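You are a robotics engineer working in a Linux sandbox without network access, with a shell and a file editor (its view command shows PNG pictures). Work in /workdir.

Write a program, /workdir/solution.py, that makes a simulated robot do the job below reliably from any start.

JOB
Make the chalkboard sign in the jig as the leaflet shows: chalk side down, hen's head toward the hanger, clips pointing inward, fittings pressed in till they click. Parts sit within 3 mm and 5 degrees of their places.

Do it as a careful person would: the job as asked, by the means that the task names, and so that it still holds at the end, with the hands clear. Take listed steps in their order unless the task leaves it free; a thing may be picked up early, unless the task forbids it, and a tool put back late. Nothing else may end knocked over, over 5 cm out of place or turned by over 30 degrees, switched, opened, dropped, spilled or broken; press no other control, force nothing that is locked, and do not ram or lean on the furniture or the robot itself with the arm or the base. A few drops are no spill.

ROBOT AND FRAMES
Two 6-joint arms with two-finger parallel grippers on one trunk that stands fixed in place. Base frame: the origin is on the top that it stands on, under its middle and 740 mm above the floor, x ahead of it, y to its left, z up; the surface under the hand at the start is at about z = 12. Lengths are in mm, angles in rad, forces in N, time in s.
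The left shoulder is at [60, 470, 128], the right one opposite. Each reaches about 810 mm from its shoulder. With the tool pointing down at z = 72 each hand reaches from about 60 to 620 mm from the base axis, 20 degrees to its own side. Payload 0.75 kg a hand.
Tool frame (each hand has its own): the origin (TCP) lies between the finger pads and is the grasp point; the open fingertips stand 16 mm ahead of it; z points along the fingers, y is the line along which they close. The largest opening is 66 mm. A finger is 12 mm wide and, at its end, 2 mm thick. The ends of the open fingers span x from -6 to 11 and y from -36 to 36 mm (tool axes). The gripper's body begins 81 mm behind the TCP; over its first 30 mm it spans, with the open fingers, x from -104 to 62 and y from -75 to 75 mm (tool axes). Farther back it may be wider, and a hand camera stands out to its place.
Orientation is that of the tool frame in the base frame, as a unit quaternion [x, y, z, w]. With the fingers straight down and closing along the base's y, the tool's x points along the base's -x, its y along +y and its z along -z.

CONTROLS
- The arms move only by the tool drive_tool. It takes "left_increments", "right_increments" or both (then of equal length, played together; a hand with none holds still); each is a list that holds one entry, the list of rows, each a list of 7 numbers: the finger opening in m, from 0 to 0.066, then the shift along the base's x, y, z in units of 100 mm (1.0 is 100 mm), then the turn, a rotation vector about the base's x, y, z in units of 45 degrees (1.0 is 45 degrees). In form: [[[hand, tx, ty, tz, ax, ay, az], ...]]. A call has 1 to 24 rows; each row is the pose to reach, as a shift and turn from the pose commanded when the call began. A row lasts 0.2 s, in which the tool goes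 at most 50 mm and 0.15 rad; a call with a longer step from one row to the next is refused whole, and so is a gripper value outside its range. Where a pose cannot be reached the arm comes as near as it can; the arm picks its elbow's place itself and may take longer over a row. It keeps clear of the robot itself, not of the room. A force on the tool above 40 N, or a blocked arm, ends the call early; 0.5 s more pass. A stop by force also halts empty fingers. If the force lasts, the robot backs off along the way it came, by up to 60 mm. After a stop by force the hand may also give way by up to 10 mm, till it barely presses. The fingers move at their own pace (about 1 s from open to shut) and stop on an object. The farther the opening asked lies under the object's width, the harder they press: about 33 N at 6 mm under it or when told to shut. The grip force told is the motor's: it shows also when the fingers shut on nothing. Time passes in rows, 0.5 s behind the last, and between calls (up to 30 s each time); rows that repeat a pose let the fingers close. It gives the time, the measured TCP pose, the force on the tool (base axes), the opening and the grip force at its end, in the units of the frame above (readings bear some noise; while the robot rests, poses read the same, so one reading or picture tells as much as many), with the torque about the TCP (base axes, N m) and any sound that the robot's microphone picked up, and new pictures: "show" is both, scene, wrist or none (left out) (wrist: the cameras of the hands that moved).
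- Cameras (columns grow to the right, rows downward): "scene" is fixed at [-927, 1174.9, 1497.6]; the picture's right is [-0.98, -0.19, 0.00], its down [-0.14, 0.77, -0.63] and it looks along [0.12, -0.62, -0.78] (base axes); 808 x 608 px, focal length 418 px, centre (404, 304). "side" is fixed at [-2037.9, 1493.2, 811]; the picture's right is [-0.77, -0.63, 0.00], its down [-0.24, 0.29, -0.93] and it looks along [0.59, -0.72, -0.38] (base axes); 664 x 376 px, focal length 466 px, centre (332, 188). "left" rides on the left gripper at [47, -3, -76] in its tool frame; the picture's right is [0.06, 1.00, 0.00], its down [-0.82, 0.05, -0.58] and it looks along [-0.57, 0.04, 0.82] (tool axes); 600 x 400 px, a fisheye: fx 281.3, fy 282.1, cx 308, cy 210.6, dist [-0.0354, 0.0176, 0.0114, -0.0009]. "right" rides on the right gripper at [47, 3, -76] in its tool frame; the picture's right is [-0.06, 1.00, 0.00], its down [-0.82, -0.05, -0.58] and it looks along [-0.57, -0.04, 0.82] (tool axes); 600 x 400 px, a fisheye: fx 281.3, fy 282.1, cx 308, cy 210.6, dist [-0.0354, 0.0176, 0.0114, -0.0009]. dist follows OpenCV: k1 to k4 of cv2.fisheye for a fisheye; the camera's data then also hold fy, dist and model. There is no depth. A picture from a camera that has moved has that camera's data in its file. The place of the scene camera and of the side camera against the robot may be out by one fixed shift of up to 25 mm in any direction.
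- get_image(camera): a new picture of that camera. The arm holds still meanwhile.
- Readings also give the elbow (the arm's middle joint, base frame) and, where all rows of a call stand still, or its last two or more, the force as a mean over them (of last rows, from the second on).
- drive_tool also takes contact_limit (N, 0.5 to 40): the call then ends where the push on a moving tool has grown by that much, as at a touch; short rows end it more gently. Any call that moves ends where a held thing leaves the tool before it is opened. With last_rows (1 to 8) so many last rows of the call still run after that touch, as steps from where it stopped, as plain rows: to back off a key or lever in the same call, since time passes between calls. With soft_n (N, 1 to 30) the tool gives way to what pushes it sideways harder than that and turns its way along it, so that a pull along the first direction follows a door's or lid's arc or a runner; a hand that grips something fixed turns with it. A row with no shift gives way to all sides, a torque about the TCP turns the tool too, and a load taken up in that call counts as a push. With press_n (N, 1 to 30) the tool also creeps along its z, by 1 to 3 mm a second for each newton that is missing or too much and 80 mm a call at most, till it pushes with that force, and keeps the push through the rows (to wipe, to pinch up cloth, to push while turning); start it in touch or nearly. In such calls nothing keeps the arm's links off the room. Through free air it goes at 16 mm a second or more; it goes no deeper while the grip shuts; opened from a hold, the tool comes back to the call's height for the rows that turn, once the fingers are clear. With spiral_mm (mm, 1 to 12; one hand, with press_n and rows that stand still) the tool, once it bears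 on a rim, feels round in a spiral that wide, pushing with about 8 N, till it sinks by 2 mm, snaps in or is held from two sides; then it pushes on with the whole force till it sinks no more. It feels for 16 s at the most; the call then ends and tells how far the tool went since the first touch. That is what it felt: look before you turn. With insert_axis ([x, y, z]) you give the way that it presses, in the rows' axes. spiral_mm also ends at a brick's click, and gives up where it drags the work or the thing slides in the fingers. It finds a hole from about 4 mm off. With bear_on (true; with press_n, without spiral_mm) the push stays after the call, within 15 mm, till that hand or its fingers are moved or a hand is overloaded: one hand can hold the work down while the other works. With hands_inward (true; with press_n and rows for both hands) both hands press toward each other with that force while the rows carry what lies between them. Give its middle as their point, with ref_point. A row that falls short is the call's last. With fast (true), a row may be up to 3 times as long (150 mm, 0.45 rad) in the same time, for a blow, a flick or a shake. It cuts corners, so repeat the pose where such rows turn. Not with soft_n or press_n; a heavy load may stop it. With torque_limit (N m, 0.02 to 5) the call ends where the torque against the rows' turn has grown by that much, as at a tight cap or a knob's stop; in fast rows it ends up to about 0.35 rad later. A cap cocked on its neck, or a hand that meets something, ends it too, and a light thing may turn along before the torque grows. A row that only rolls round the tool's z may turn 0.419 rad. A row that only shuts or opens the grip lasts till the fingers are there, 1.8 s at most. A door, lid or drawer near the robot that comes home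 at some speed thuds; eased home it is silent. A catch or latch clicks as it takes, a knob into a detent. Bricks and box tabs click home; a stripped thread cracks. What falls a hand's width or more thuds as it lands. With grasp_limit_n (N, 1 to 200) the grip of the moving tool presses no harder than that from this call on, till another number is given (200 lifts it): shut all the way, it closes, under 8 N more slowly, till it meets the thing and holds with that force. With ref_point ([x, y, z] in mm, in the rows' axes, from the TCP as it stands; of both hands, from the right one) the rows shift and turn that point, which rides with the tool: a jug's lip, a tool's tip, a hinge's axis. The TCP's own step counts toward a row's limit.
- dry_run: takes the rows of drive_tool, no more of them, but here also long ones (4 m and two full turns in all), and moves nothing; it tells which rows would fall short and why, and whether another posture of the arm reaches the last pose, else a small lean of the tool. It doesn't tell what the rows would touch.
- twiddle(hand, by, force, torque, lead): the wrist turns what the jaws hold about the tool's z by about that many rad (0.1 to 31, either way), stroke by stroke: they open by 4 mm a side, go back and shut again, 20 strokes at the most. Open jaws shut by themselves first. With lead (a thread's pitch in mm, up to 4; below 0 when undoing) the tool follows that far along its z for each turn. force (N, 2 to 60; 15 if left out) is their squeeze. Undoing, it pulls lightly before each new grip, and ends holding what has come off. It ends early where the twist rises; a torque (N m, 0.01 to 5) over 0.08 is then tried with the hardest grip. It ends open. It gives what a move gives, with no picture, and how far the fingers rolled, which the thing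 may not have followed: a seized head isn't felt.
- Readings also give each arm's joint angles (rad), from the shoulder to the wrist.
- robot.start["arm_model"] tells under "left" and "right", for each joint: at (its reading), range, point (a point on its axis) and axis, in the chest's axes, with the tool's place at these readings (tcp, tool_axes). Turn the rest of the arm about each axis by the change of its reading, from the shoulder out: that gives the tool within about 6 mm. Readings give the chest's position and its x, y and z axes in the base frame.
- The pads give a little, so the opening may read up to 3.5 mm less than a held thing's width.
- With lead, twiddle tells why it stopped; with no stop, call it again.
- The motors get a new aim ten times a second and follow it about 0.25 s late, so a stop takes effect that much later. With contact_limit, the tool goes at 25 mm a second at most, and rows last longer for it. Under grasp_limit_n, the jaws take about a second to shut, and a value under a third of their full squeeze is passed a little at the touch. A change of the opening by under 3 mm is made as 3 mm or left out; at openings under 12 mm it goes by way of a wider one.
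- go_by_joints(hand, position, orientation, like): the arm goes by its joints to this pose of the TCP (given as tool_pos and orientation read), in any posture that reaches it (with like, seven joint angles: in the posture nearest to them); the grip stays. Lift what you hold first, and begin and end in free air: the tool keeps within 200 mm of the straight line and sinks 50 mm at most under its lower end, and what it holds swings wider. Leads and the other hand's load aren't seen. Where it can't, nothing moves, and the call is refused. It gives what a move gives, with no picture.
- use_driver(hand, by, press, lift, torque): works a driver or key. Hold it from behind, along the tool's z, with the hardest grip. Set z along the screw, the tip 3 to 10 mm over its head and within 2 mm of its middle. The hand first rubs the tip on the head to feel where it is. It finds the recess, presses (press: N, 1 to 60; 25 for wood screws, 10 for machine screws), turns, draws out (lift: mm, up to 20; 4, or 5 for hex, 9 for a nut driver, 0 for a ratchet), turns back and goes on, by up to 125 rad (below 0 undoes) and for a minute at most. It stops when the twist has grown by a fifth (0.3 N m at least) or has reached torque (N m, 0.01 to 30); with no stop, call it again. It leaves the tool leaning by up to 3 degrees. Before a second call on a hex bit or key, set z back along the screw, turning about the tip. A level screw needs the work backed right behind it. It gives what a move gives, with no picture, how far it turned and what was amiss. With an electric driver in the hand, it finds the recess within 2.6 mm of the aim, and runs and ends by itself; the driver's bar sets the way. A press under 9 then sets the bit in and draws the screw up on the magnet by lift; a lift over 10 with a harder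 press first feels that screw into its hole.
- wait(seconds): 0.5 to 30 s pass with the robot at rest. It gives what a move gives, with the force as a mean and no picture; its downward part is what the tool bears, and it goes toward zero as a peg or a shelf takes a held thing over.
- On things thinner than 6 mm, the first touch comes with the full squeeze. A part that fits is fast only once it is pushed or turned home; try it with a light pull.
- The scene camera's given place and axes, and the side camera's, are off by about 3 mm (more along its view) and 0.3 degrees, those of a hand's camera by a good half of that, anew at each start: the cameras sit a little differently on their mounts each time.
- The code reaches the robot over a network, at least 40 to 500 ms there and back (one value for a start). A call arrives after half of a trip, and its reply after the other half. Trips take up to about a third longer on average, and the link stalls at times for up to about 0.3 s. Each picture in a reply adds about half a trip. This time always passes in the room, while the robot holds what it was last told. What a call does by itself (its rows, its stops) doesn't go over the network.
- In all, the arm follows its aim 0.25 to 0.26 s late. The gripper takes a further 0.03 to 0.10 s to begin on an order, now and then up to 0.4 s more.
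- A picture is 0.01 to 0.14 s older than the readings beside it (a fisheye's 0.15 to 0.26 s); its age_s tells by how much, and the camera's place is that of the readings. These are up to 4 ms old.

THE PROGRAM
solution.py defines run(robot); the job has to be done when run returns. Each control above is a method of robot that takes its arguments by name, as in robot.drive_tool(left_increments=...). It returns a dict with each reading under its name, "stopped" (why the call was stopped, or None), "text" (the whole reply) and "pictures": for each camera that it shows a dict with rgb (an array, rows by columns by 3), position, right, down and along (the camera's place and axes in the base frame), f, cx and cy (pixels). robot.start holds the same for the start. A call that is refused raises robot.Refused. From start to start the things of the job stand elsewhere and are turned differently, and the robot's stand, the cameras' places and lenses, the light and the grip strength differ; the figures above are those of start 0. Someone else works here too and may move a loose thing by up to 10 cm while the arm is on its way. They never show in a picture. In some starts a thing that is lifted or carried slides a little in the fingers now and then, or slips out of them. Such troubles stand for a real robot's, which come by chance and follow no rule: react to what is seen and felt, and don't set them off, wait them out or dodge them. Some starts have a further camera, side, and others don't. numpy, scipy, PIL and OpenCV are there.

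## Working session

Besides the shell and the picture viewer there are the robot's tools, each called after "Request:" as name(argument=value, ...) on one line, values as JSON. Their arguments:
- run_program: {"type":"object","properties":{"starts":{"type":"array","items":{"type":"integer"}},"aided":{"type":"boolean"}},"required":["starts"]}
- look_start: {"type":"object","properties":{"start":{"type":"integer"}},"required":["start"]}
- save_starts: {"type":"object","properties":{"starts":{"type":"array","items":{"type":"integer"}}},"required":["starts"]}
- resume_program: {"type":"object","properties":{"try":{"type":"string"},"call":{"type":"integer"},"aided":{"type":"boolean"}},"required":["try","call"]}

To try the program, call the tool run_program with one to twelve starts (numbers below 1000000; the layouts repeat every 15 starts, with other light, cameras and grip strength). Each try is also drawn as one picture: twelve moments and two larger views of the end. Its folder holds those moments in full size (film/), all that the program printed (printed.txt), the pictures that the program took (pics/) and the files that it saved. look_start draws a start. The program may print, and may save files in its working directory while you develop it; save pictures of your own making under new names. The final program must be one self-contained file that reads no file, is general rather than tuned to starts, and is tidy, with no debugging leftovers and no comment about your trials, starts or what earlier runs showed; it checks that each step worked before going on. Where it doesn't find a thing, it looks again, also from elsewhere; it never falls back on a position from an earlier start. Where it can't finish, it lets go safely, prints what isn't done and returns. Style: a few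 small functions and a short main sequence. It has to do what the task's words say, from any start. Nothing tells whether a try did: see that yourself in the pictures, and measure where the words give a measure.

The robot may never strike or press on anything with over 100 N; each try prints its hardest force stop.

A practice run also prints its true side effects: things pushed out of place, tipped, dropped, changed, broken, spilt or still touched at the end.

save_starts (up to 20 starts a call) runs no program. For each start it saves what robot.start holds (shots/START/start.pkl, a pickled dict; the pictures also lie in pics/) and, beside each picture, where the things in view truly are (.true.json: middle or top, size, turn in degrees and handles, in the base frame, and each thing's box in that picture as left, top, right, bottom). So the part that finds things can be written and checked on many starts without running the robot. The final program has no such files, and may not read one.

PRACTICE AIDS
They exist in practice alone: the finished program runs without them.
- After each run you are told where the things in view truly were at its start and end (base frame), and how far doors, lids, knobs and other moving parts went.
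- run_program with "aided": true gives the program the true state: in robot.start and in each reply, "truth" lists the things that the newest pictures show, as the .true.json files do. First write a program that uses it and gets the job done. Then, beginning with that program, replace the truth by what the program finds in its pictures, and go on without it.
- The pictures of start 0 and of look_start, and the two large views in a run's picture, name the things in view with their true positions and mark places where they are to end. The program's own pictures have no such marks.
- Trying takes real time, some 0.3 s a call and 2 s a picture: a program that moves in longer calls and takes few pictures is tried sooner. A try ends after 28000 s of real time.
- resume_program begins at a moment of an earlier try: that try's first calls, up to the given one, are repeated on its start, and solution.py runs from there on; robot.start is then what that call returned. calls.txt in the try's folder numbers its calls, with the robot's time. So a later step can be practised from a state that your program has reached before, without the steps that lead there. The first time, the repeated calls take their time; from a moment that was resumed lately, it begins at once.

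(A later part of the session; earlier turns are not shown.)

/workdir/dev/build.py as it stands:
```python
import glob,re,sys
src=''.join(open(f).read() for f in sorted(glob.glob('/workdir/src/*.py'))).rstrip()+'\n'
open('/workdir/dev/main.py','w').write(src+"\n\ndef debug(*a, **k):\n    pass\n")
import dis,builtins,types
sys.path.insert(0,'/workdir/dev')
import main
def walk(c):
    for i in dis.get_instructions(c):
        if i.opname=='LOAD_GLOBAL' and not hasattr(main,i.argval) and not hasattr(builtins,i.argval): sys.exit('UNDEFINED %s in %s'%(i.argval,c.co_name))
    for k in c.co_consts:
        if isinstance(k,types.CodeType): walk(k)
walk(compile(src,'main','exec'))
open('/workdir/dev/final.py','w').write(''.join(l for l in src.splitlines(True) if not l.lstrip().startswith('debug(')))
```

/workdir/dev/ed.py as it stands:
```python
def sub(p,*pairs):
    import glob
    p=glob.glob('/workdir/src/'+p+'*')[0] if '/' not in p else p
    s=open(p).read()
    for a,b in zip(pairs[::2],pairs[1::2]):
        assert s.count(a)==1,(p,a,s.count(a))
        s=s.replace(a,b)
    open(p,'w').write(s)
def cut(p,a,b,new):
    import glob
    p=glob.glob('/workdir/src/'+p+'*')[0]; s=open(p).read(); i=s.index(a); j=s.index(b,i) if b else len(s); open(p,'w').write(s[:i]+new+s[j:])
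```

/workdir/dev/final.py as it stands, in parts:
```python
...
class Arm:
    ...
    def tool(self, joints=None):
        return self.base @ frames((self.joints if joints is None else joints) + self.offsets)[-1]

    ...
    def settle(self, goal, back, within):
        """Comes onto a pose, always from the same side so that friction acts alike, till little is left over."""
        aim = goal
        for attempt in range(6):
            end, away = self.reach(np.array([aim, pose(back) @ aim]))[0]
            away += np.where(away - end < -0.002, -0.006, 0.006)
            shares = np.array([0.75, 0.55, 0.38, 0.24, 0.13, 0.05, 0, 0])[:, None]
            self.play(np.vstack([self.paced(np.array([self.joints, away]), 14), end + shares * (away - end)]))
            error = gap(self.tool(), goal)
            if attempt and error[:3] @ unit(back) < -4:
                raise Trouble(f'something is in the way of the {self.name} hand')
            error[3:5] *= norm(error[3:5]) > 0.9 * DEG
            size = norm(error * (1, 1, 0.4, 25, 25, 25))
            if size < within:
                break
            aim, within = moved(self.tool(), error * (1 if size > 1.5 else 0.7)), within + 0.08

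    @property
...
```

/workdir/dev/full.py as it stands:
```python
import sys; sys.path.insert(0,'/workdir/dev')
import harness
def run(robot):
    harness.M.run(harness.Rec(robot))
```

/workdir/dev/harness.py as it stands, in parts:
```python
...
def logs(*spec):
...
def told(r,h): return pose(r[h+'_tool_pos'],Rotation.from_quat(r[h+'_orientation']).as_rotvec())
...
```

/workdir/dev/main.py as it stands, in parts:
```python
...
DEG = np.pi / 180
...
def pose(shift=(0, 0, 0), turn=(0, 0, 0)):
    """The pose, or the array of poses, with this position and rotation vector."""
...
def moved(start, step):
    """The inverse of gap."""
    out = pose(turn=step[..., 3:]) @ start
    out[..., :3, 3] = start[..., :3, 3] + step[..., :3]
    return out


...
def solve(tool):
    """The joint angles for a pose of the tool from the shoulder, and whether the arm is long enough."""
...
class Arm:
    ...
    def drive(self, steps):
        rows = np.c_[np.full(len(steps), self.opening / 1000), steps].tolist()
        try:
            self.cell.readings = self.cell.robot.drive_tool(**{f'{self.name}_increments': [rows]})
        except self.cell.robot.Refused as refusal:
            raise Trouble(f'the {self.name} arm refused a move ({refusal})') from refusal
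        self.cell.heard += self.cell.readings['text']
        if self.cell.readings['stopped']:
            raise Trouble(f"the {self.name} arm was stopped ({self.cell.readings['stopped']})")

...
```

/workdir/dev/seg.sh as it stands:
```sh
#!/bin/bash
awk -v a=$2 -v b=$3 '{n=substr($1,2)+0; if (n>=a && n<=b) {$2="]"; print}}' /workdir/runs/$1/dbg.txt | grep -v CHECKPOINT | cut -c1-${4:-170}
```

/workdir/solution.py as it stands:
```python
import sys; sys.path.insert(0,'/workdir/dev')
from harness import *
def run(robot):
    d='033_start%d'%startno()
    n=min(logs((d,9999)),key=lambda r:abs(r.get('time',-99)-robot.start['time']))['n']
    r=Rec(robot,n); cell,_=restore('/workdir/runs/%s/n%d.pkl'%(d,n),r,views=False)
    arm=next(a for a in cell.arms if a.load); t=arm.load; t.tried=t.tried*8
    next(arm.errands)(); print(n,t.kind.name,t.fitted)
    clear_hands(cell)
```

```bash
cd /workdir; for d in runs/03[567]*; do echo $d; dev/seg.sh $(basename $d) 0 9999 130 | tail -16; done
```

```text
runs/035_start27
[310 ] holes [0. 1.] [0.5 1. ] [0.9 0.73] pitch 23.65
[311 ] settle 0 [ 2.85 -1.26 -1.25 0.13 0.25 -0.33] (-0.90 -0.80 3.00)
[312 ] settle 1 [ 0.07 0.19 1.28 -0.04 0.06 0.13] (0.30 1.40 3.20)
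[313 ] approach [ 0.58 0.11 -0.39 -0.06 -0. -0.06] (0.80 2.70 3.60)
[313 ] fed True [0. 0. 0.86] [ 0.59 0.09 3.61 -0.06 -0. -0.06] (0.80 2.70 3.60)
[314 ] press 8 [0.72 0.75 0.54 0.2 0.12 0.25] (-0.60 1.20 13.70) 12.10
[315 ] press 17 [0.52 0.72 0.49 0.56 0.24 0.09] (1.00 3.40 23.60) 12.10
[316 ] press 24 [ 0.51 0.6 0.45 1.06 0.3 -0.08] (0.10 4.20 29.00) 12.10
[319 ] settle 0 [ 1.79 -0.75 -0.6 0.07 0.08 -0.31] (0.30 2.40 4.00)
[320 ] settle 1 [-0.39 -0.53 -1.98 -0.3 0.18 -0.01] (0.60 4.20 3.60)
[321 ] settle 2 [-0.11 0.46 1.23 -0.19 0.24 0.08] (0.20 0.10 2.60)
[322 ] approach [ 0.64 -0.35 0.03 -0.14 0.08 -0.26] (-0.70 0.90 3.30)
[323 ] regripped 12.20 (-0.40 -4.40 3.00)
[324 ] press 8 [ 0.36 1.22 -0.5 0.41 0.1 0.2 ] (1.70 8.00 14.10) 12.20
[325 ] NOTE heard: snap
[325 ] press 17 [ 0.3 0.81 -1.61 0.86 0.29 -0.01] (0.90 7.10 21.00) 12.20
runs/036_start27
[550 ] hold [-1.99 -0. 0.09 0.01 -0.26 -0.1 ] 0.38 14.80
[550 ] holes [-0.25 -0.5 ] [0.97] pitch 0.00
[551 ] settle 0 [-0.7 0.25 1.1 -0.18 -0.37 0.2 ] (1.50 0.00 3.50)
[552 ] settle 1 [-0.19 0.34 0.92 -0.03 -0.44 0.05] (0.60 -0.40 3.50)
[553 ] approach [ 0.35 0.2 1.48 -0.38 -0.56 -0.08] (-0.10 3.40 8.60)
[554 ] approach [ 0.64 0.42 0.97 -0.38 -0.5 0.07] (-0.90 7.10 10.60)
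[554 ] fed True [0. 0. 0.] [ 0.81 0.3 5.05 -0.38 -0.5 0.07] (-0.90 7.10 10.60)
[555 ] press 8 [ 0.24 0.14 -0.24 -0.45 -0.66 -0.14] (0.00 0.20 13.80) 14.80
[556 ] press 17 [ 0.09 0.3 -0.63 -0.68 -0.97 -0.27] (-1.00 -2.60 18.20) 14.80
[557 ] press 24 [-0.01 0.19 -1.23 -0.81 -1.72 -0.83] (3.60 -5.60 27.40) 14.80
[560 ] settle 0 [ 0.04 -0.33 -0.62 -0.07 0.03 0.12] (2.40 -0.50 3.40)
[561 ] approach [-0.11 -0.6 -0.82 0. 0.04 0.11] (1.10 0.60 3.50)
[562 ] regripped 14.80 (2.90 -0.90 4.00)
[563 ] press 8 [ 0.03 0.1 -0.31 0.03 0.16 0.38] (-0.30 1.50 12.00) 14.80
[564 ] NOTE heard: snap
[564 ] press 17 [ 0.16 0.58 -1.55 0.28 -0.01 0.18] (-0.60 -1.70 18.90) 14.80
runs/037_start29
[776 ] fed True [ 0. 0. -0.35] [ 1.09 1.92 6.45 1.43 -0.8 0.08] (0.30 2.00 4.40)
[777 ] press 8 [ 1.15 1.68 1.8 1.67 -0.59 -0.59] (-0.60 0.90 14.70) 54.20
[778 ] press 17 [ 1.44 1.5 1.34 1.87 -0.55 -0.73] (4.20 8.20 24.50) 54.20
[779 ] press 24 [ 1.75 1.22 1. 2.41 -0.68 -1.38] (7.90 17.00 30.50) 53.90
[782 ] settle 0 [-3.84 0.53 -1.77 -0.52 0.08 0.15] (-0.60 -0.40 4.40)
[783 ] settle 1 [-0.46 0.96 1.4 -0.37 0.1 0.02] (0.70 2.70 3.70)
[784 ] settle 2 [-0.35 -0.77 -2.13 -0.48 0.28 0.26] (-1.30 -2.60 2.20)
[785 ] settle 3 [ 0.74 0.85 1.52 -0.29 0.06 -0.15] (-1.80 -1.30 2.30)
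[786 ] settle 4 [-0.26 -1.64 -3.51 -0.72 0.26 0.03] (2.80 6.70 3.30)
[787 ] settle 5 [ 0.38 1.84 2.35 -0.39 0.28 -0.05] (-1.10 -3.20 2.80)
[788 ] approach [-0.03 0.84 0.2 -0.24 0.28 0.01] (1.80 2.60 3.40)
[789 ] regripped 53.90 (0.90 3.00 4.80)
[790 ] press 8 [ 1.12 1.61 -0.27 0.34 -0.09 -0.24] (5.30 11.60 12.10) 53.90
[791 ] press 17 [ 1.06 0.69 -0.52 0.53 -0.34 -0.5 ] (3.20 7.60 18.90) 53.90
[792 ] NOTE heard: snap
[792 ] press 24 [ 0.99 0.72 -1.58 0.89 -0.78 -0.64] (8.40 18.50 25.70) 53.90
```

```bash
cd /workdir && cp dev/full.py solution.py; cat > dev/t40.py <<'E'
from harness import *
def show(d,a,b,h='right'):
    L=[r for r in logs((d,b)) if r['n']>=a-1 and r['call'][0]=='drive_tool']
    sh=pose((60,470*(1 if h=='left' else -1),128))
    cmd=inv(sh)@told(L[0],h)
    for r in L[1:]:
        rows=np.array(r['call'][1][h+'_increments'][0])[:,1:]*np.repeat([100,45*DEG],3)
        P=moved(cmd,rows); Q=solve(P)[0]; cmd=P[-1]; q=solve(inv(sh)@told(r,h))[0]
        print(r['n'],'q',q.round(3),'away',(1000*(Q[-9]-Q[-1])).round(0) if len(Q)>8 else None,'cmd-q',(1000*(Q[-1]-q)).round(1),'%.1f'%r['time'])
np.set_printoptions(precision=3)
show('037_start29',782,788)
show('033_start29',334,339)
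show('033_start29',344,348)
show('033_start28',483,485,'left')
E
cd dev; python3 t40.py
```

```text
782 q [1.1   0.89  0.792 0.32  1.066 2.587] away [ 11. -11. -65. -18.  64.  25.] cmd-q [-6.5 -0.  -4.6 10.2 -2.2 -3. ] 2213.8
783 q [1.095 0.897 0.77  0.321 1.079 2.588] away [  6. -30. -70. -18.  66.  26.] cmd-q [-7.4 -0.6  0.3  9.2 -4.  -4. ] 2216.6
784 q [1.092 0.895 0.786 0.328 1.071 2.577] away [ 11. -31. -68. -18.  66.  25.] cmd-q [-5.6 -0.4 -8.   3.3 -1.   4.8] 2219.4
785 q [1.093 0.897 0.769 0.32  1.078 2.589] away [ 11. -30. -71. -18.  67.  25.] cmd-q [-6.4 -1.2 -0.3  7.9 -1.8 -1.4] 2222.2
786 q [1.093 0.893 0.791 0.323 1.07  2.582] away [ 11. -31. -69. -18.  66.  25.] cmd-q [ -5.5  -0.9 -11.7   6.7   0.3   1.7] 2225.0
787 q [1.094 0.905 0.751 0.321 1.092 2.592] away [ 11. -28. -75. -18.  68.  26.] cmd-q [-5.6 -4.7  1.5  5.  -3.7 -0.4] 2227.8
788 q [1.093 0.906 0.798 0.332 1.044 2.574] away None cmd-q [ -5.    2.1 -11.7   1.3   4.2   4.4] 2229.8
335 q [ 1.124  0.834  1.001 -0.372  0.659 -2.506] away [ 11. -44. -46.  34.  54. -39.] cmd-q [ 0.3 -2.   6.8 -1.1 -5.1  3.9] 852.2
336 q [ 1.128  0.833  1.006 -0.376  0.66  -2.499] away [ 11. -44. -45.  34.  54. -39.] cmd-q [-3.  -2.   5.9  0.5 -8.7 -0.2] 855.0
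337 q [ 1.123  0.834  1.006 -0.373  0.654 -2.505] away [ 11. -44. -46.  34.  54. -39.] cmd-q [-1.1 -2.3  2.8  3.  -2.  -1.6] 857.8
338 q [ 1.125  0.834  1.009 -0.377  0.664 -2.5  ] away [ 11. -44. -46.  34.  54. -39.] cmd-q [ -2.1  -3.   -0.5   5.3 -10.7  -3.8] 860.6
339 q [ 1.124  0.837  0.981 -0.357  0.673 -2.527] away [ 11. -42. -48.  33.  55. -38.] cmd-q [-0.9 -1.4  9.6 -3.2 -8.9  7.4] 863.4
345 q [ 1.121  0.826  1.009 -0.37   0.648 -2.519] away [ 11. -44. -46.  35.  54. -40.] cmd-q [  2.7   0.9  10.3 -13.2  -4.   14.4] 873.1
346 q [ 1.123  0.833  1.021 -0.391  0.64  -2.493] away [ 11. -46. -43.  36.  53. -41.] cmd-q [ 2.5 -6.9 13.9 -6.2 -6.8  5.8] 875.9
347 q [ 1.122  0.819  1.026 -0.381  0.64  -2.508] away [ 11. -45. -45.  36.  54. -40.] cmd-q [ 3.2  1.4  5.6 -5.5 -1.2  6.7] 878.7
348 q [ 1.123  0.824  1.025 -0.38   0.639 -2.509] away [ 11. -45. -44.  36.  53. -40.] cmd-q [ 3.5  0.6  6.  -9.9 -2.5 13.8] 881.5
483 q [-1.129  0.849  0.775 -0.004  1.492  2.471] away [ 11. -31. -58.   6.  60.   9.] cmd-q [-3.9 -4.4 18.  -4.6 -4.3  2.9] 1222.0
484 q [-1.128  0.847  0.806 -0.007  1.477  2.472] away [ 11. -31. -69.  10.  68.   9.] cmd-q [ -4.9 -11.4   3.4  -1.8   4.7   3.4] 1224.9
485 q [-1.13   0.849  0.754 -0.005  1.52   2.471] away [ 11. -25. -81.  10.  73.   9.] cmd-q [-2.8 -4.5 10.8 -4.  -2.7  5.6] 1228.0
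```

```bash
cd /workdir && cat > dev/t41.py <<'E'
import glob,re,numpy as np
np.set_printoptions(precision=2,suppress=True)
P=[]
for f in glob.glob('/workdir/runs/03[23]*/dbg.txt'):
    prev=None
    for l in open(f):
        m=re.search(r' settle (\d) \[([^\]]*)\]',l)
        if m:
            k=int(m[1]); e=np.array(m[2].split(),float)
            if k and prev is not None: P.append((k,prev,e))
            prev=e
def size(e):
    e=e.copy(); e[3:]*=np.pi/180; e[3:5]*=np.linalg.norm(e[3:5])>0.0157; return np.linalg.norm(e*(1,1,.4,25,25,25))
for k in range(1,6):
  for lo,hi in (0,1.5),(1.5,3),(3,99):
    S=[(a,b) for kk,a,b in P if kk==k and lo<size(a)<=hi]
    if len(S)<5: continue
    A,B=map(np.array,zip(*S))
    print(k,lo,hi,len(S),'slope',((A*B).sum(0)/(A*A).sum(0))[:3],'rms',np.sqrt((B**2).mean(0))[:3])
E
python3 dev/t41.py
```

```text
1 0 1.5 133 slope [0.07 0.16 0.21] rms [0.55 0.7  0.82]
1 1.5 3 247 slope [-0.16 -0.15  0.17] rms [0.71 0.79 1.77]
1 3 99 77 slope [-0.08  0.29  0.58] rms [1.2  1.76 4.52]
2 0 1.5 157 slope [-0.22 -0.18 -0.11] rms [0.62 0.54 1.12]
2 1.5 3 47 slope [-0.43 -0.44 -0.51] rms [0.84 0.85 1.37]
3 0 1.5 61 slope [-0.04 -0.27 -0.04] rms [0.79 0.63 0.9 ]
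3 1.5 3 28 slope [-0.4  -0.24 -0.7 ] rms [0.86 0.87 1.52]
4 0 1.5 35 slope [-0.06 -0.2  -0.51] rms [0.59 0.6  1.42]
4 1.5 3 15 slope [-0.56 -0.55 -0.31] rms [1.04 0.85 0.96]
5 0 1.5 14 slope [ 0.01 -0.29  0.31] rms [0.61 0.61 1.03]
5 1.5 3 7 slope [-0.36 -0.7  -1.23] rms [1.11 1.26 3.36]
```

```bash
cd /workdir && cat > /tmp/e.py <<'E'
import sys; sys.path.insert(0,'/workdir/dev')
from ed import *
sub('e_','''            size = norm(error * (1, 1, 0.4, 25, 25, 25))
            if size < within:
                break
            aim, within = moved(self.tool(), error * (1 if size > 1.5 else 0.7)), within + 0.08
''','''            if norm(error * (1, 1, 0.4, 25, 25, 25)) < within + 0.08 * attempt:
                break
            aim = moved(self.tool(), error * (0.5 if attempt else 0.85))
''')
E
python3 /tmp/e.py && python3 dev/build.py && cat src/f_survey.py; awk 'length>120' dev/final.py | wc -l
```

```text
# ---------------------------------------------------------------- looking round

LEANS = np.array([(0, 0, 0)] + [(lean * np.cos(a), lean * np.sin(a), 0)
                                for lean in (0.3, 0.6) for a in np.arange(8) * 45 * DEG])
ATTITUDES = (pose(turn=LEANS)[:, None] @ spin(Z, np.arange(12) * 30 * DEG) @ DOWN).reshape(-1, 4, 4)
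CELL = 4
TABLE = np.dstack(np.meshgrid(np.arange(-100, 780, CELL), np.arange(-900, 940, CELL), 0.0, indexing='ij'))
ON_TABLE = (abs(TABLE[..., 0] - 325) < 360) & (np.hypot(TABLE[..., 0] - 60, abs(TABLE[..., 1]) - 470) > 125)
UNSEEN = Kind('unseen things', [box((120, 480), (-900, 900), (0, 150)), box((520, 800), (-900, 900), (0, 270))], 'none', 40)


def viewpoints(arm, point, distance, relief):
    """Tool poses from which the hand's camera sees a point past the fingers, and the joint angles there."""
    tools = ATTITUDES.copy()
    tools[:, :3, 3] = point - tools[:, :3, :3] @ (arm.camera[:3, 3] + distance * unit(np.array([-0.25, 0, 1])))
    joints, good = arm.reach(tools)
    good[good] = arm.room(joints[good], relief, 66) == 3
    return tools[good], joints[good]


def look_from(cell, arm, tool):
    cell.use(arm).travel(tool)
    if arm.width < 64:
        arm.grip(66)
    return arm.look()


def look_at(cell, point, earlier, near):
    """A picture of a point from close by, and from another side than the earlier pictures."""
    relief, options = cell.relief(), []
    for arm, distance in product([arm for arm in cell.arms if not arm.load], near + np.array([0, 50, 120, 200])):
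        for tool, joints in zip(*viewpoints(arm, point, distance, relief)):
            sight = (tool @ arm.camera)[:3, 3] - point
            hidden = relief.over(point + 14 * Z + np.linspace(0.1, 1, 60)[:, None] * sight, 2) < 0
            apart = min([norm(unit(sight) - unit(view.camera[:3, 3] - point)) for view in earlier] + [0.75])
            effort = 0.08 * norm(joints - arm.joints) + 0.3 * any(view.arm is not arm for view in earlier)
            options.append((apart + 0.5 * unit(sight)[2] - distance / 250 - effort - hidden, arm, tool))
    if not options:
        raise Trouble('no camera gets near enough')
    _, arm, tool = max(options, key=lambda option: option[0])
    return look_from(cell, arm, tool)


def look_round(cell, points, near):
    views = []
    for point in points:
        views.append(look_at(cell, point, views, near))
    return views


def sweep(cell, arm, height):
    """Pictures of the arm's side of the table from high up."""
    views = []
    for radius, roll, bearings in ((260, 0, (-20, 15, 50, 80)), (400, 0, (60, 35, 10, -15)), (340, 150, (0, 35, 70))):
        for bearing in bearings:
            ahead = pose((60, 470 * arm.side, height)) @ spin(Z, -arm.side * bearing * DEG) @ pose(radius * X)
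            views.append(look_from(cell, arm, ahead @ spin(Z, arm.side * roll * DEG) @ DOWN))
    return views


def table_grey(views):
    colours = []
    for view in views:
        pixels = view.project(TABLE[::4, ::4])
        colours.append(sample(view.rgb, pixels)[sample(view.free.view(np.uint8), pixels) > 0])
    logs = np.log(np.vstack(colours) + 5)
    for tolerance in 0.2, 0.1, 0.05:
        tint = logs[:, 0] - logs[:, 2]
        logs = logs[abs(tint - np.median(tint)) < tolerance]
    return np.exp(logs.mean(0)) - 5


def sight_jig(view):
    """The jig's pose as one picture has it, and the information on that pose; None if too little of it shows."""
    blocks = np.array([solid.mean(0) for solid in BLOCKS.shape.solids])
    pixels = view.blobs('green', 25)
    if len(pixels) < 5:
        return None
    seen = view.onto(pixels, blocks[0, 2])
    turns = spin(Z, np.arange(-40, 41, 4) * DEG)
    places = np.repeat(turns, len(seen) * len(blocks), 0)
    places[:, :3, 3] = (seen[:, None] - carry(turns, blocks)[:, None]).reshape(-1, 3)
    distances = norm(seen[:, None] - carry(places, blocks)[:, None], axis=-1)
    best = np.exp(-distances.min(2) ** 2 / 200).sum(1).argmax()
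    met = distances[best].min(1) < 18
    if met.sum() < 5:
        return None
    pairs, spread = blocks[distances[best].argmin(1)[met]], np.repeat([30, 0.1], 3)
    step = least_squares(lambda x: np.r_[(view.project(carry(moved(places[best], x), pairs)) - pixels[met]).ravel(),
                                         x / spread], np.zeros(6), loss='soft_l1').x
    place, share, information = fit(BLOCKS, moved(places[best], step), [view], spread)
    return (view, inv(view.camera) @ place, information) if share > 0.4 else None


def sight_fingers(arm, views):
    """Where the camera sits on the hand, from the fingertips in its pictures."""
    tips = Kind('fingertips', list(finger_points(views[0].opening, (-12, 16))), 'finger', 1.5)
    found = []
    for view in views:
        tool = arm.tool(view.joints)
        near_tips = grown(view.cover(finger_points(view.opening, (0, 16)), tool), 14)
        place, share, _ = fit(tips, tool, [view], np.repeat([5, 1e-4], 3), (12, 8, 5, 3, 2), lambda _: near_tips)
        found.append((inv(place) @ view.camera)[:3, 3])
    return np.median(found, 0)


def calibrate(cell):
    """Fits the jig's pose and both arms' errors to the sightings of the jig."""
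    sightings = list(filter(None, map(sight_jig, cell.views)))
    if {view.arm for view, _, _ in sightings} != set(cell.arms):
        raise Trouble('the jig is not in sight')
    cameras = [sight_fingers(arm, [view for view in cell.views if view.arm is arm][-7:]) for arm in cell.arms]
    floor = np.diag(np.repeat([0.5, 0.002], 3) ** 2)
    groups = []
    for arm in cell.arms:
        own = [(view.joints, local, np.linalg.cholesky(inv(inv(information) + floor)).T)
               for view, local, information in sightings if view.arm is arm]
        groups.append([np.array(column) for column in zip(*own)])

    def misfit(x):
        cell.jig, out = pose((*x[36:38], 0), x[38] * Z), [x[:36]]
        for arm, errors, camera, (joints, local, weights) in zip(cell.arms, x[:36].reshape(2, 18), cameras, groups):
            arm.set_errors(errors)
            out += [np.einsum('nij,nj->ni', weights, gap(cell.jig, arm.tool(joints) @ arm.camera @ local)).ravel(),
                    (arm.camera[:3, 3] - camera) / 0.2]
        return np.concatenate(out)

    middle = np.median([(view.camera @ local)[:2, 3] for view, local, _ in sightings], 0)
    sol = least_squares(misfit, np.r_[cell.arms[0].errors, cell.arms[1].errors, middle, 0], loss='soft_l1', f_scale=2)
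    misfit(sol.x)
    debug('calibrate', len(sightings), np.sqrt(np.mean(sol.fun[36:] ** 2)), sol.x[36:], cameras, sol.x[:36])
    for view in cell.views:
        view.camera = view.arm.tool(view.joints) @ view.arm.camera


def circle_jig(cell, arm, count, distances):
    """Looks at the jig from postures that differ as much as they can from those used so far."""
    relief = cell.relief()
    aims = carry(cell.jig, box((-40, 40), (-50, 50), [20]))
    tools, joints = (np.concatenate(column) for column in zip(*(
        viewpoints(arm, aim, distance, relief) for aim, distance in product(aims, distances))))
    used, chosen = [view.joints for view in cell.views if view.arm is arm], []
    for _ in range(count):
        chosen.append(norm((joints[:, None] - used) * (2, 2, 2, 2, 2, 0.7), axis=2).min(1).argmax())
        used.append(joints[chosen[-1]])
    return [look_from(cell, arm, tools[index]) for index in sorted(chosen, key=lambda index: joints[index, 5])]


def colour_map(views, things, colour, heights):
    """Over the table, at each of some heights: how far the views agree on a colour, and how many saw the spot."""
    points = np.vstack([TABLE + np.multiply.outer(height, Z) for height in heights])
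    total = count = 0
    for view in views:
        votes = view.votes(points, colour, things)
        total, count = total + votes, count + abs(votes)
    return np.split(total / (count + 0.3), len(heights)), np.split(count, len(heights))


def match_plan(kind, maps, heights, turns, zone):
    """How well, and at which pose within a zone, a large thing's sections best match the colour maps."""
    half = int(norm(kind.shape.points, axis=1).max() / CELL) + 5
    around = CELL * np.dstack(np.mgrid[-half:half + 1, -half:half + 1, :1])
    best = -np.inf, None
    for turn in turns:
        score = np.where(zone, 0.0, -9.0)
        for colours, height in zip(maps, heights):
            section = carry(inv(turn), around.reshape(-1, 3) + (0.1, 0.1, height))
            inside = kind.shape.holds(section).reshape(around.shape[:2])
            border = grown(inside, 4) & ~grown(inside, 1)
            kernel = inside / inside.sum() - 0.5 * border / border.sum()
            score += cv2.filter2D(colours, -1, kernel, borderType=cv2.BORDER_CONSTANT) / len(heights)
        if score.max() > best[0]:
            best = score.max(), pose(TABLE.reshape(-1, 3)[score.argmax()]) @ turn
    return best


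def within(point, radius):
    return norm(TABLE[..., :2] - point[:2], axis=2) < radius


def best_views(views, kind, place, count=8):
    """The pictures that show most of a thing."""
    points = carry(place, kind.shape.points)[None]

    def worth(view):
        pixels = view.project(points)
        shown = sample(view.free.view(np.uint8), pixels) * view.unhidden(points, pixels, 5)
        return shown.mean() / norm(points.mean(1) - view.camera[:3, 3]) ** 0.5
    return sorted(views, key=worth)[-count:]


LEVEL = 10, 10, 1e-3, 1e-5, 1e-5, 0.1


def find_large(cell, kind, views, zone, heights, swing=12, doubt=(0, 0, 0)):
    """Finds a large thing that stands level in a zone; its edges are tried along the way in which it is in doubt."""
    turns = pose(-cell.jig[:3, 3]) @ cell.jig @ spin(Z, np.arange(-swing, swing + 1, 4) * DEG)
    score, guess = match_plan(kind, colour_map(views, cell.things, kind.colour, heights)[0], heights, turns, zone)
    if score < 0.2:
        debug('none', kind.name, score)
        return None
    views, count = best_views(views, kind, guess), int(norm(doubt) / 10)
    shifts = np.outer(np.linspace(-1, 1, 2 * count + 1), doubt)
    place, share = best_fit(kind, guess @ pose(shifts), views, LEVEL, (8, 5, 3))
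    debug('large', kind.name, score, share, gap(guess, place)[[0, 1, 5]], inv(cell.jig) @ place)
    cell.things.append(Thing(kind, place))
    return cell.things[-1]


def find_bench(cell):
    """Finds what stands round the jig."""
    cell.things += [Thing(kind, cell.jig) for kind in (PLATE, BLOCKS, NEIGHBOURS)]
    jig, views = cell.jig[:3, 3], cell.views
    tray = find_large(cell, TRAY, views, within(jig, 600), [15])
    stand = tray and find_large(cell, STAND, views, within(tray.middle, 300), [24], doubt=30 * X)
    if not stand:
        raise Trouble('the stand with the chalkboard is not in sight')
    cell.things.append(Thing(BOARD, stand.place @ pose(78 * Z, 90 * DEG * Y)))
    rack = find_large(cell, RACK, views, within(tray.middle, 450), [15, 70], doubt=20 * Y)
    if rack:
        find_large(cell, POST, views, within(rack.middle, 250), [15, 70], swing=0)
    find_large(cell, LEAFLET, views, within(jig, 400) & (TABLE[..., 0] > jig[0]), [3], doubt=100 * Y)


31
```

```bash
cd /workdir && for f in src/*.py; do awk -v f=$(basename $f|cut -c1-2) 'length>120 && $1 !~ /^debug/ {print f":"$0}' $f; done
```

```text
a_:        self.seams = np.any([self.holds(self.points + np.dot(mix, self.normals)) for mix in ((0.3, -0.1), (-0.1, 0.3))], 0)
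a_:        return np.r_[points[seen], holes + 3.3 * rims], np.r_[across[seen], -rims], np.r_[outline[seen], np.full(len(rims), True)]
b_:    profiles = [(0, 22), (31.7, 22), (31.7, 4), (26, 0), (4, 0), (0, 4)], [(31.7, 17.5), (37.8, 17.5), (37.8, 8.5), (31.7, 4)]
b_:TRUNK = Kind('trunk', [np.vstack([ring(0, 0, r, 0), ring(0, 0, r, top)]) for r, top in ((48, 90), (33, 900))], 'dark black')
b_:ARM_BASE = Kind('arm base', [np.vstack([ring(0, 0, r, 0), ring(0, 0, r, top)]) for r, top in ((110, 12), (100, 190))], 'dark black')
d_:        return ramp(np.where(material('red', around, grey) > 0.5, ratios[..., 0], ratios[..., 2]), 0.85, 0.6) * (1 - warm)
d_:            'wood': warm * (1 - reddish) * (1 - brass), 'red': ramp(redness, 0.05, 0.13) * reddish, 'brass': brass * (1 - reddish)}[name]
d_:            place = moved(place, -np.linalg.solve(information + prior, weighted @ errors[0] + prior @ gap(guess, place)))
e_:    ERROR_SIZES = np.r_[0.008, 0.008, 0.015, 0.05, 0.05, 0.05, 8, 8, 8, 0.015, 0.015, 0.015, 2, 2, 4, 0.005, 0.005, 0.005]
e_:        self.offsets, self.base, self.camera = scaled[:6], moved(self.shoulder, scaled[6:12]), moved(self.mount, scaled[12:])
f_:UNSEEN = Kind('unseen things', [box((120, 480), (-900, 900), (0, 150)), box((520, 800), (-900, 900), (0, 270))], 'none', 40)
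g_:        across, along, soft = (norm(a * x + b * y, axis=2) for (x, y), a, b in ((fine, c, s), (fine, -s, c), (coarse, c, s)))
g_:        for number, offset in enumerate(np.int32(np.rint(view.project(middle + shifts) - view.project(middle)) @ strides)):
g_:    """The pose of a fitting near a point, in whatever way it lies, and the share of its edges that the views bear out."""
g_:    places, scores = best_shifts(kind, pose(point) @ ALL_TURNS @ centring, box(steps, steps, steps[abs(steps) < 0.7 * reach]),
g_:        tries = places[:keep, None] @ inv(centring) @ pose(turn=turn * random.normal(size=(len(places[:keep]), 24, 3))) @ centring
g_:        contrasts = np.array([[find_hole(view, hole, 3)[1] for view in views] for hole in carry(option[1], option[0].shape.holes)])
g_:    return max(product(RAILS, [place @ pose(x * X, turn * Z) for x in range(-108, 109, 4) for turn in (0, np.pi)]), key=support)
h_:        yield middle, side * axis, np.roll(axis, 1), tilt, (aside, depth), width, cost + abs(aside) / 10 + (5 - depth) ** 2 / 12
h_:PINCHES = {LONG_RAIL: [rail_pinches()], SHORT_RAIL: [rail_pinches()], HANGER_RAIL: [rail_pinches()], BOARD: [board_pinches()],
h_:           JOINER: [fitting_pinches(5.5 * Z, X, 38, 0), fitting_pinches(5.5 * Z, Y, 13, 0.3), fitting_pinches(5.5 * Z, Z, 11, 1)],
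h_:           CLIP: [fitting_pinches(6.5 * Z, X, 14, 0), fitting_pinches(8.5 * Z, Y, 16, 0), fitting_pinches(1.5 * Z, Z, 23, 1),
h_:    stale = sum(np.tile(np.exp(-norm(gap(thing.place @ tools, tool) / np.repeat([10, 0.3], 3), axis=1) ** 2), 2) for tool in thing.tried)
h_:    starts, onward, targets = costs(thing.place)[None] + grip_costs + stale, np.array([costs(goal) for goal in goals]), list(goals)
h_:            onward[0, side * len(tools) + grip] += finger_ramp(cell.arms[side], goals[0] @ tools[grip], goals[0], relief)[1]
i_:        guesses = [place @ pose((x, y, 0), turn * Z) for x, y, turn in box((0, -22, 22), (0, -15, 15), (0, -0.15, 0.15))]
i_:        views = [view for arm in cell.arms for view in sweep(cell, arm, height)] + circle_jig(cell, cell.arms[1], 3, [260])
i_:        options += [(tool[2, 2] + 0.01 * norm(angles - arm.joints), arm, tool) for tool, angles in zip(tools[good], joints[good])]
j_:    hand = Shape([carry(arm.hold, solid) for solid in kind.shape.solids] + list(finger_points(arm.width, (-30, 16))), 20)
j_:BUSY_HAND = Kind('hand', [np.vstack([box((-10, 15), (-10, 10), [16]), box((-120, 70), (-85, 85), (-70, -450))])], 'dark black', 12)
j_:    """Finds the hen's red head on the chalkboard: that side is to lie up, and the hanger goes to that end of the jig."""
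```

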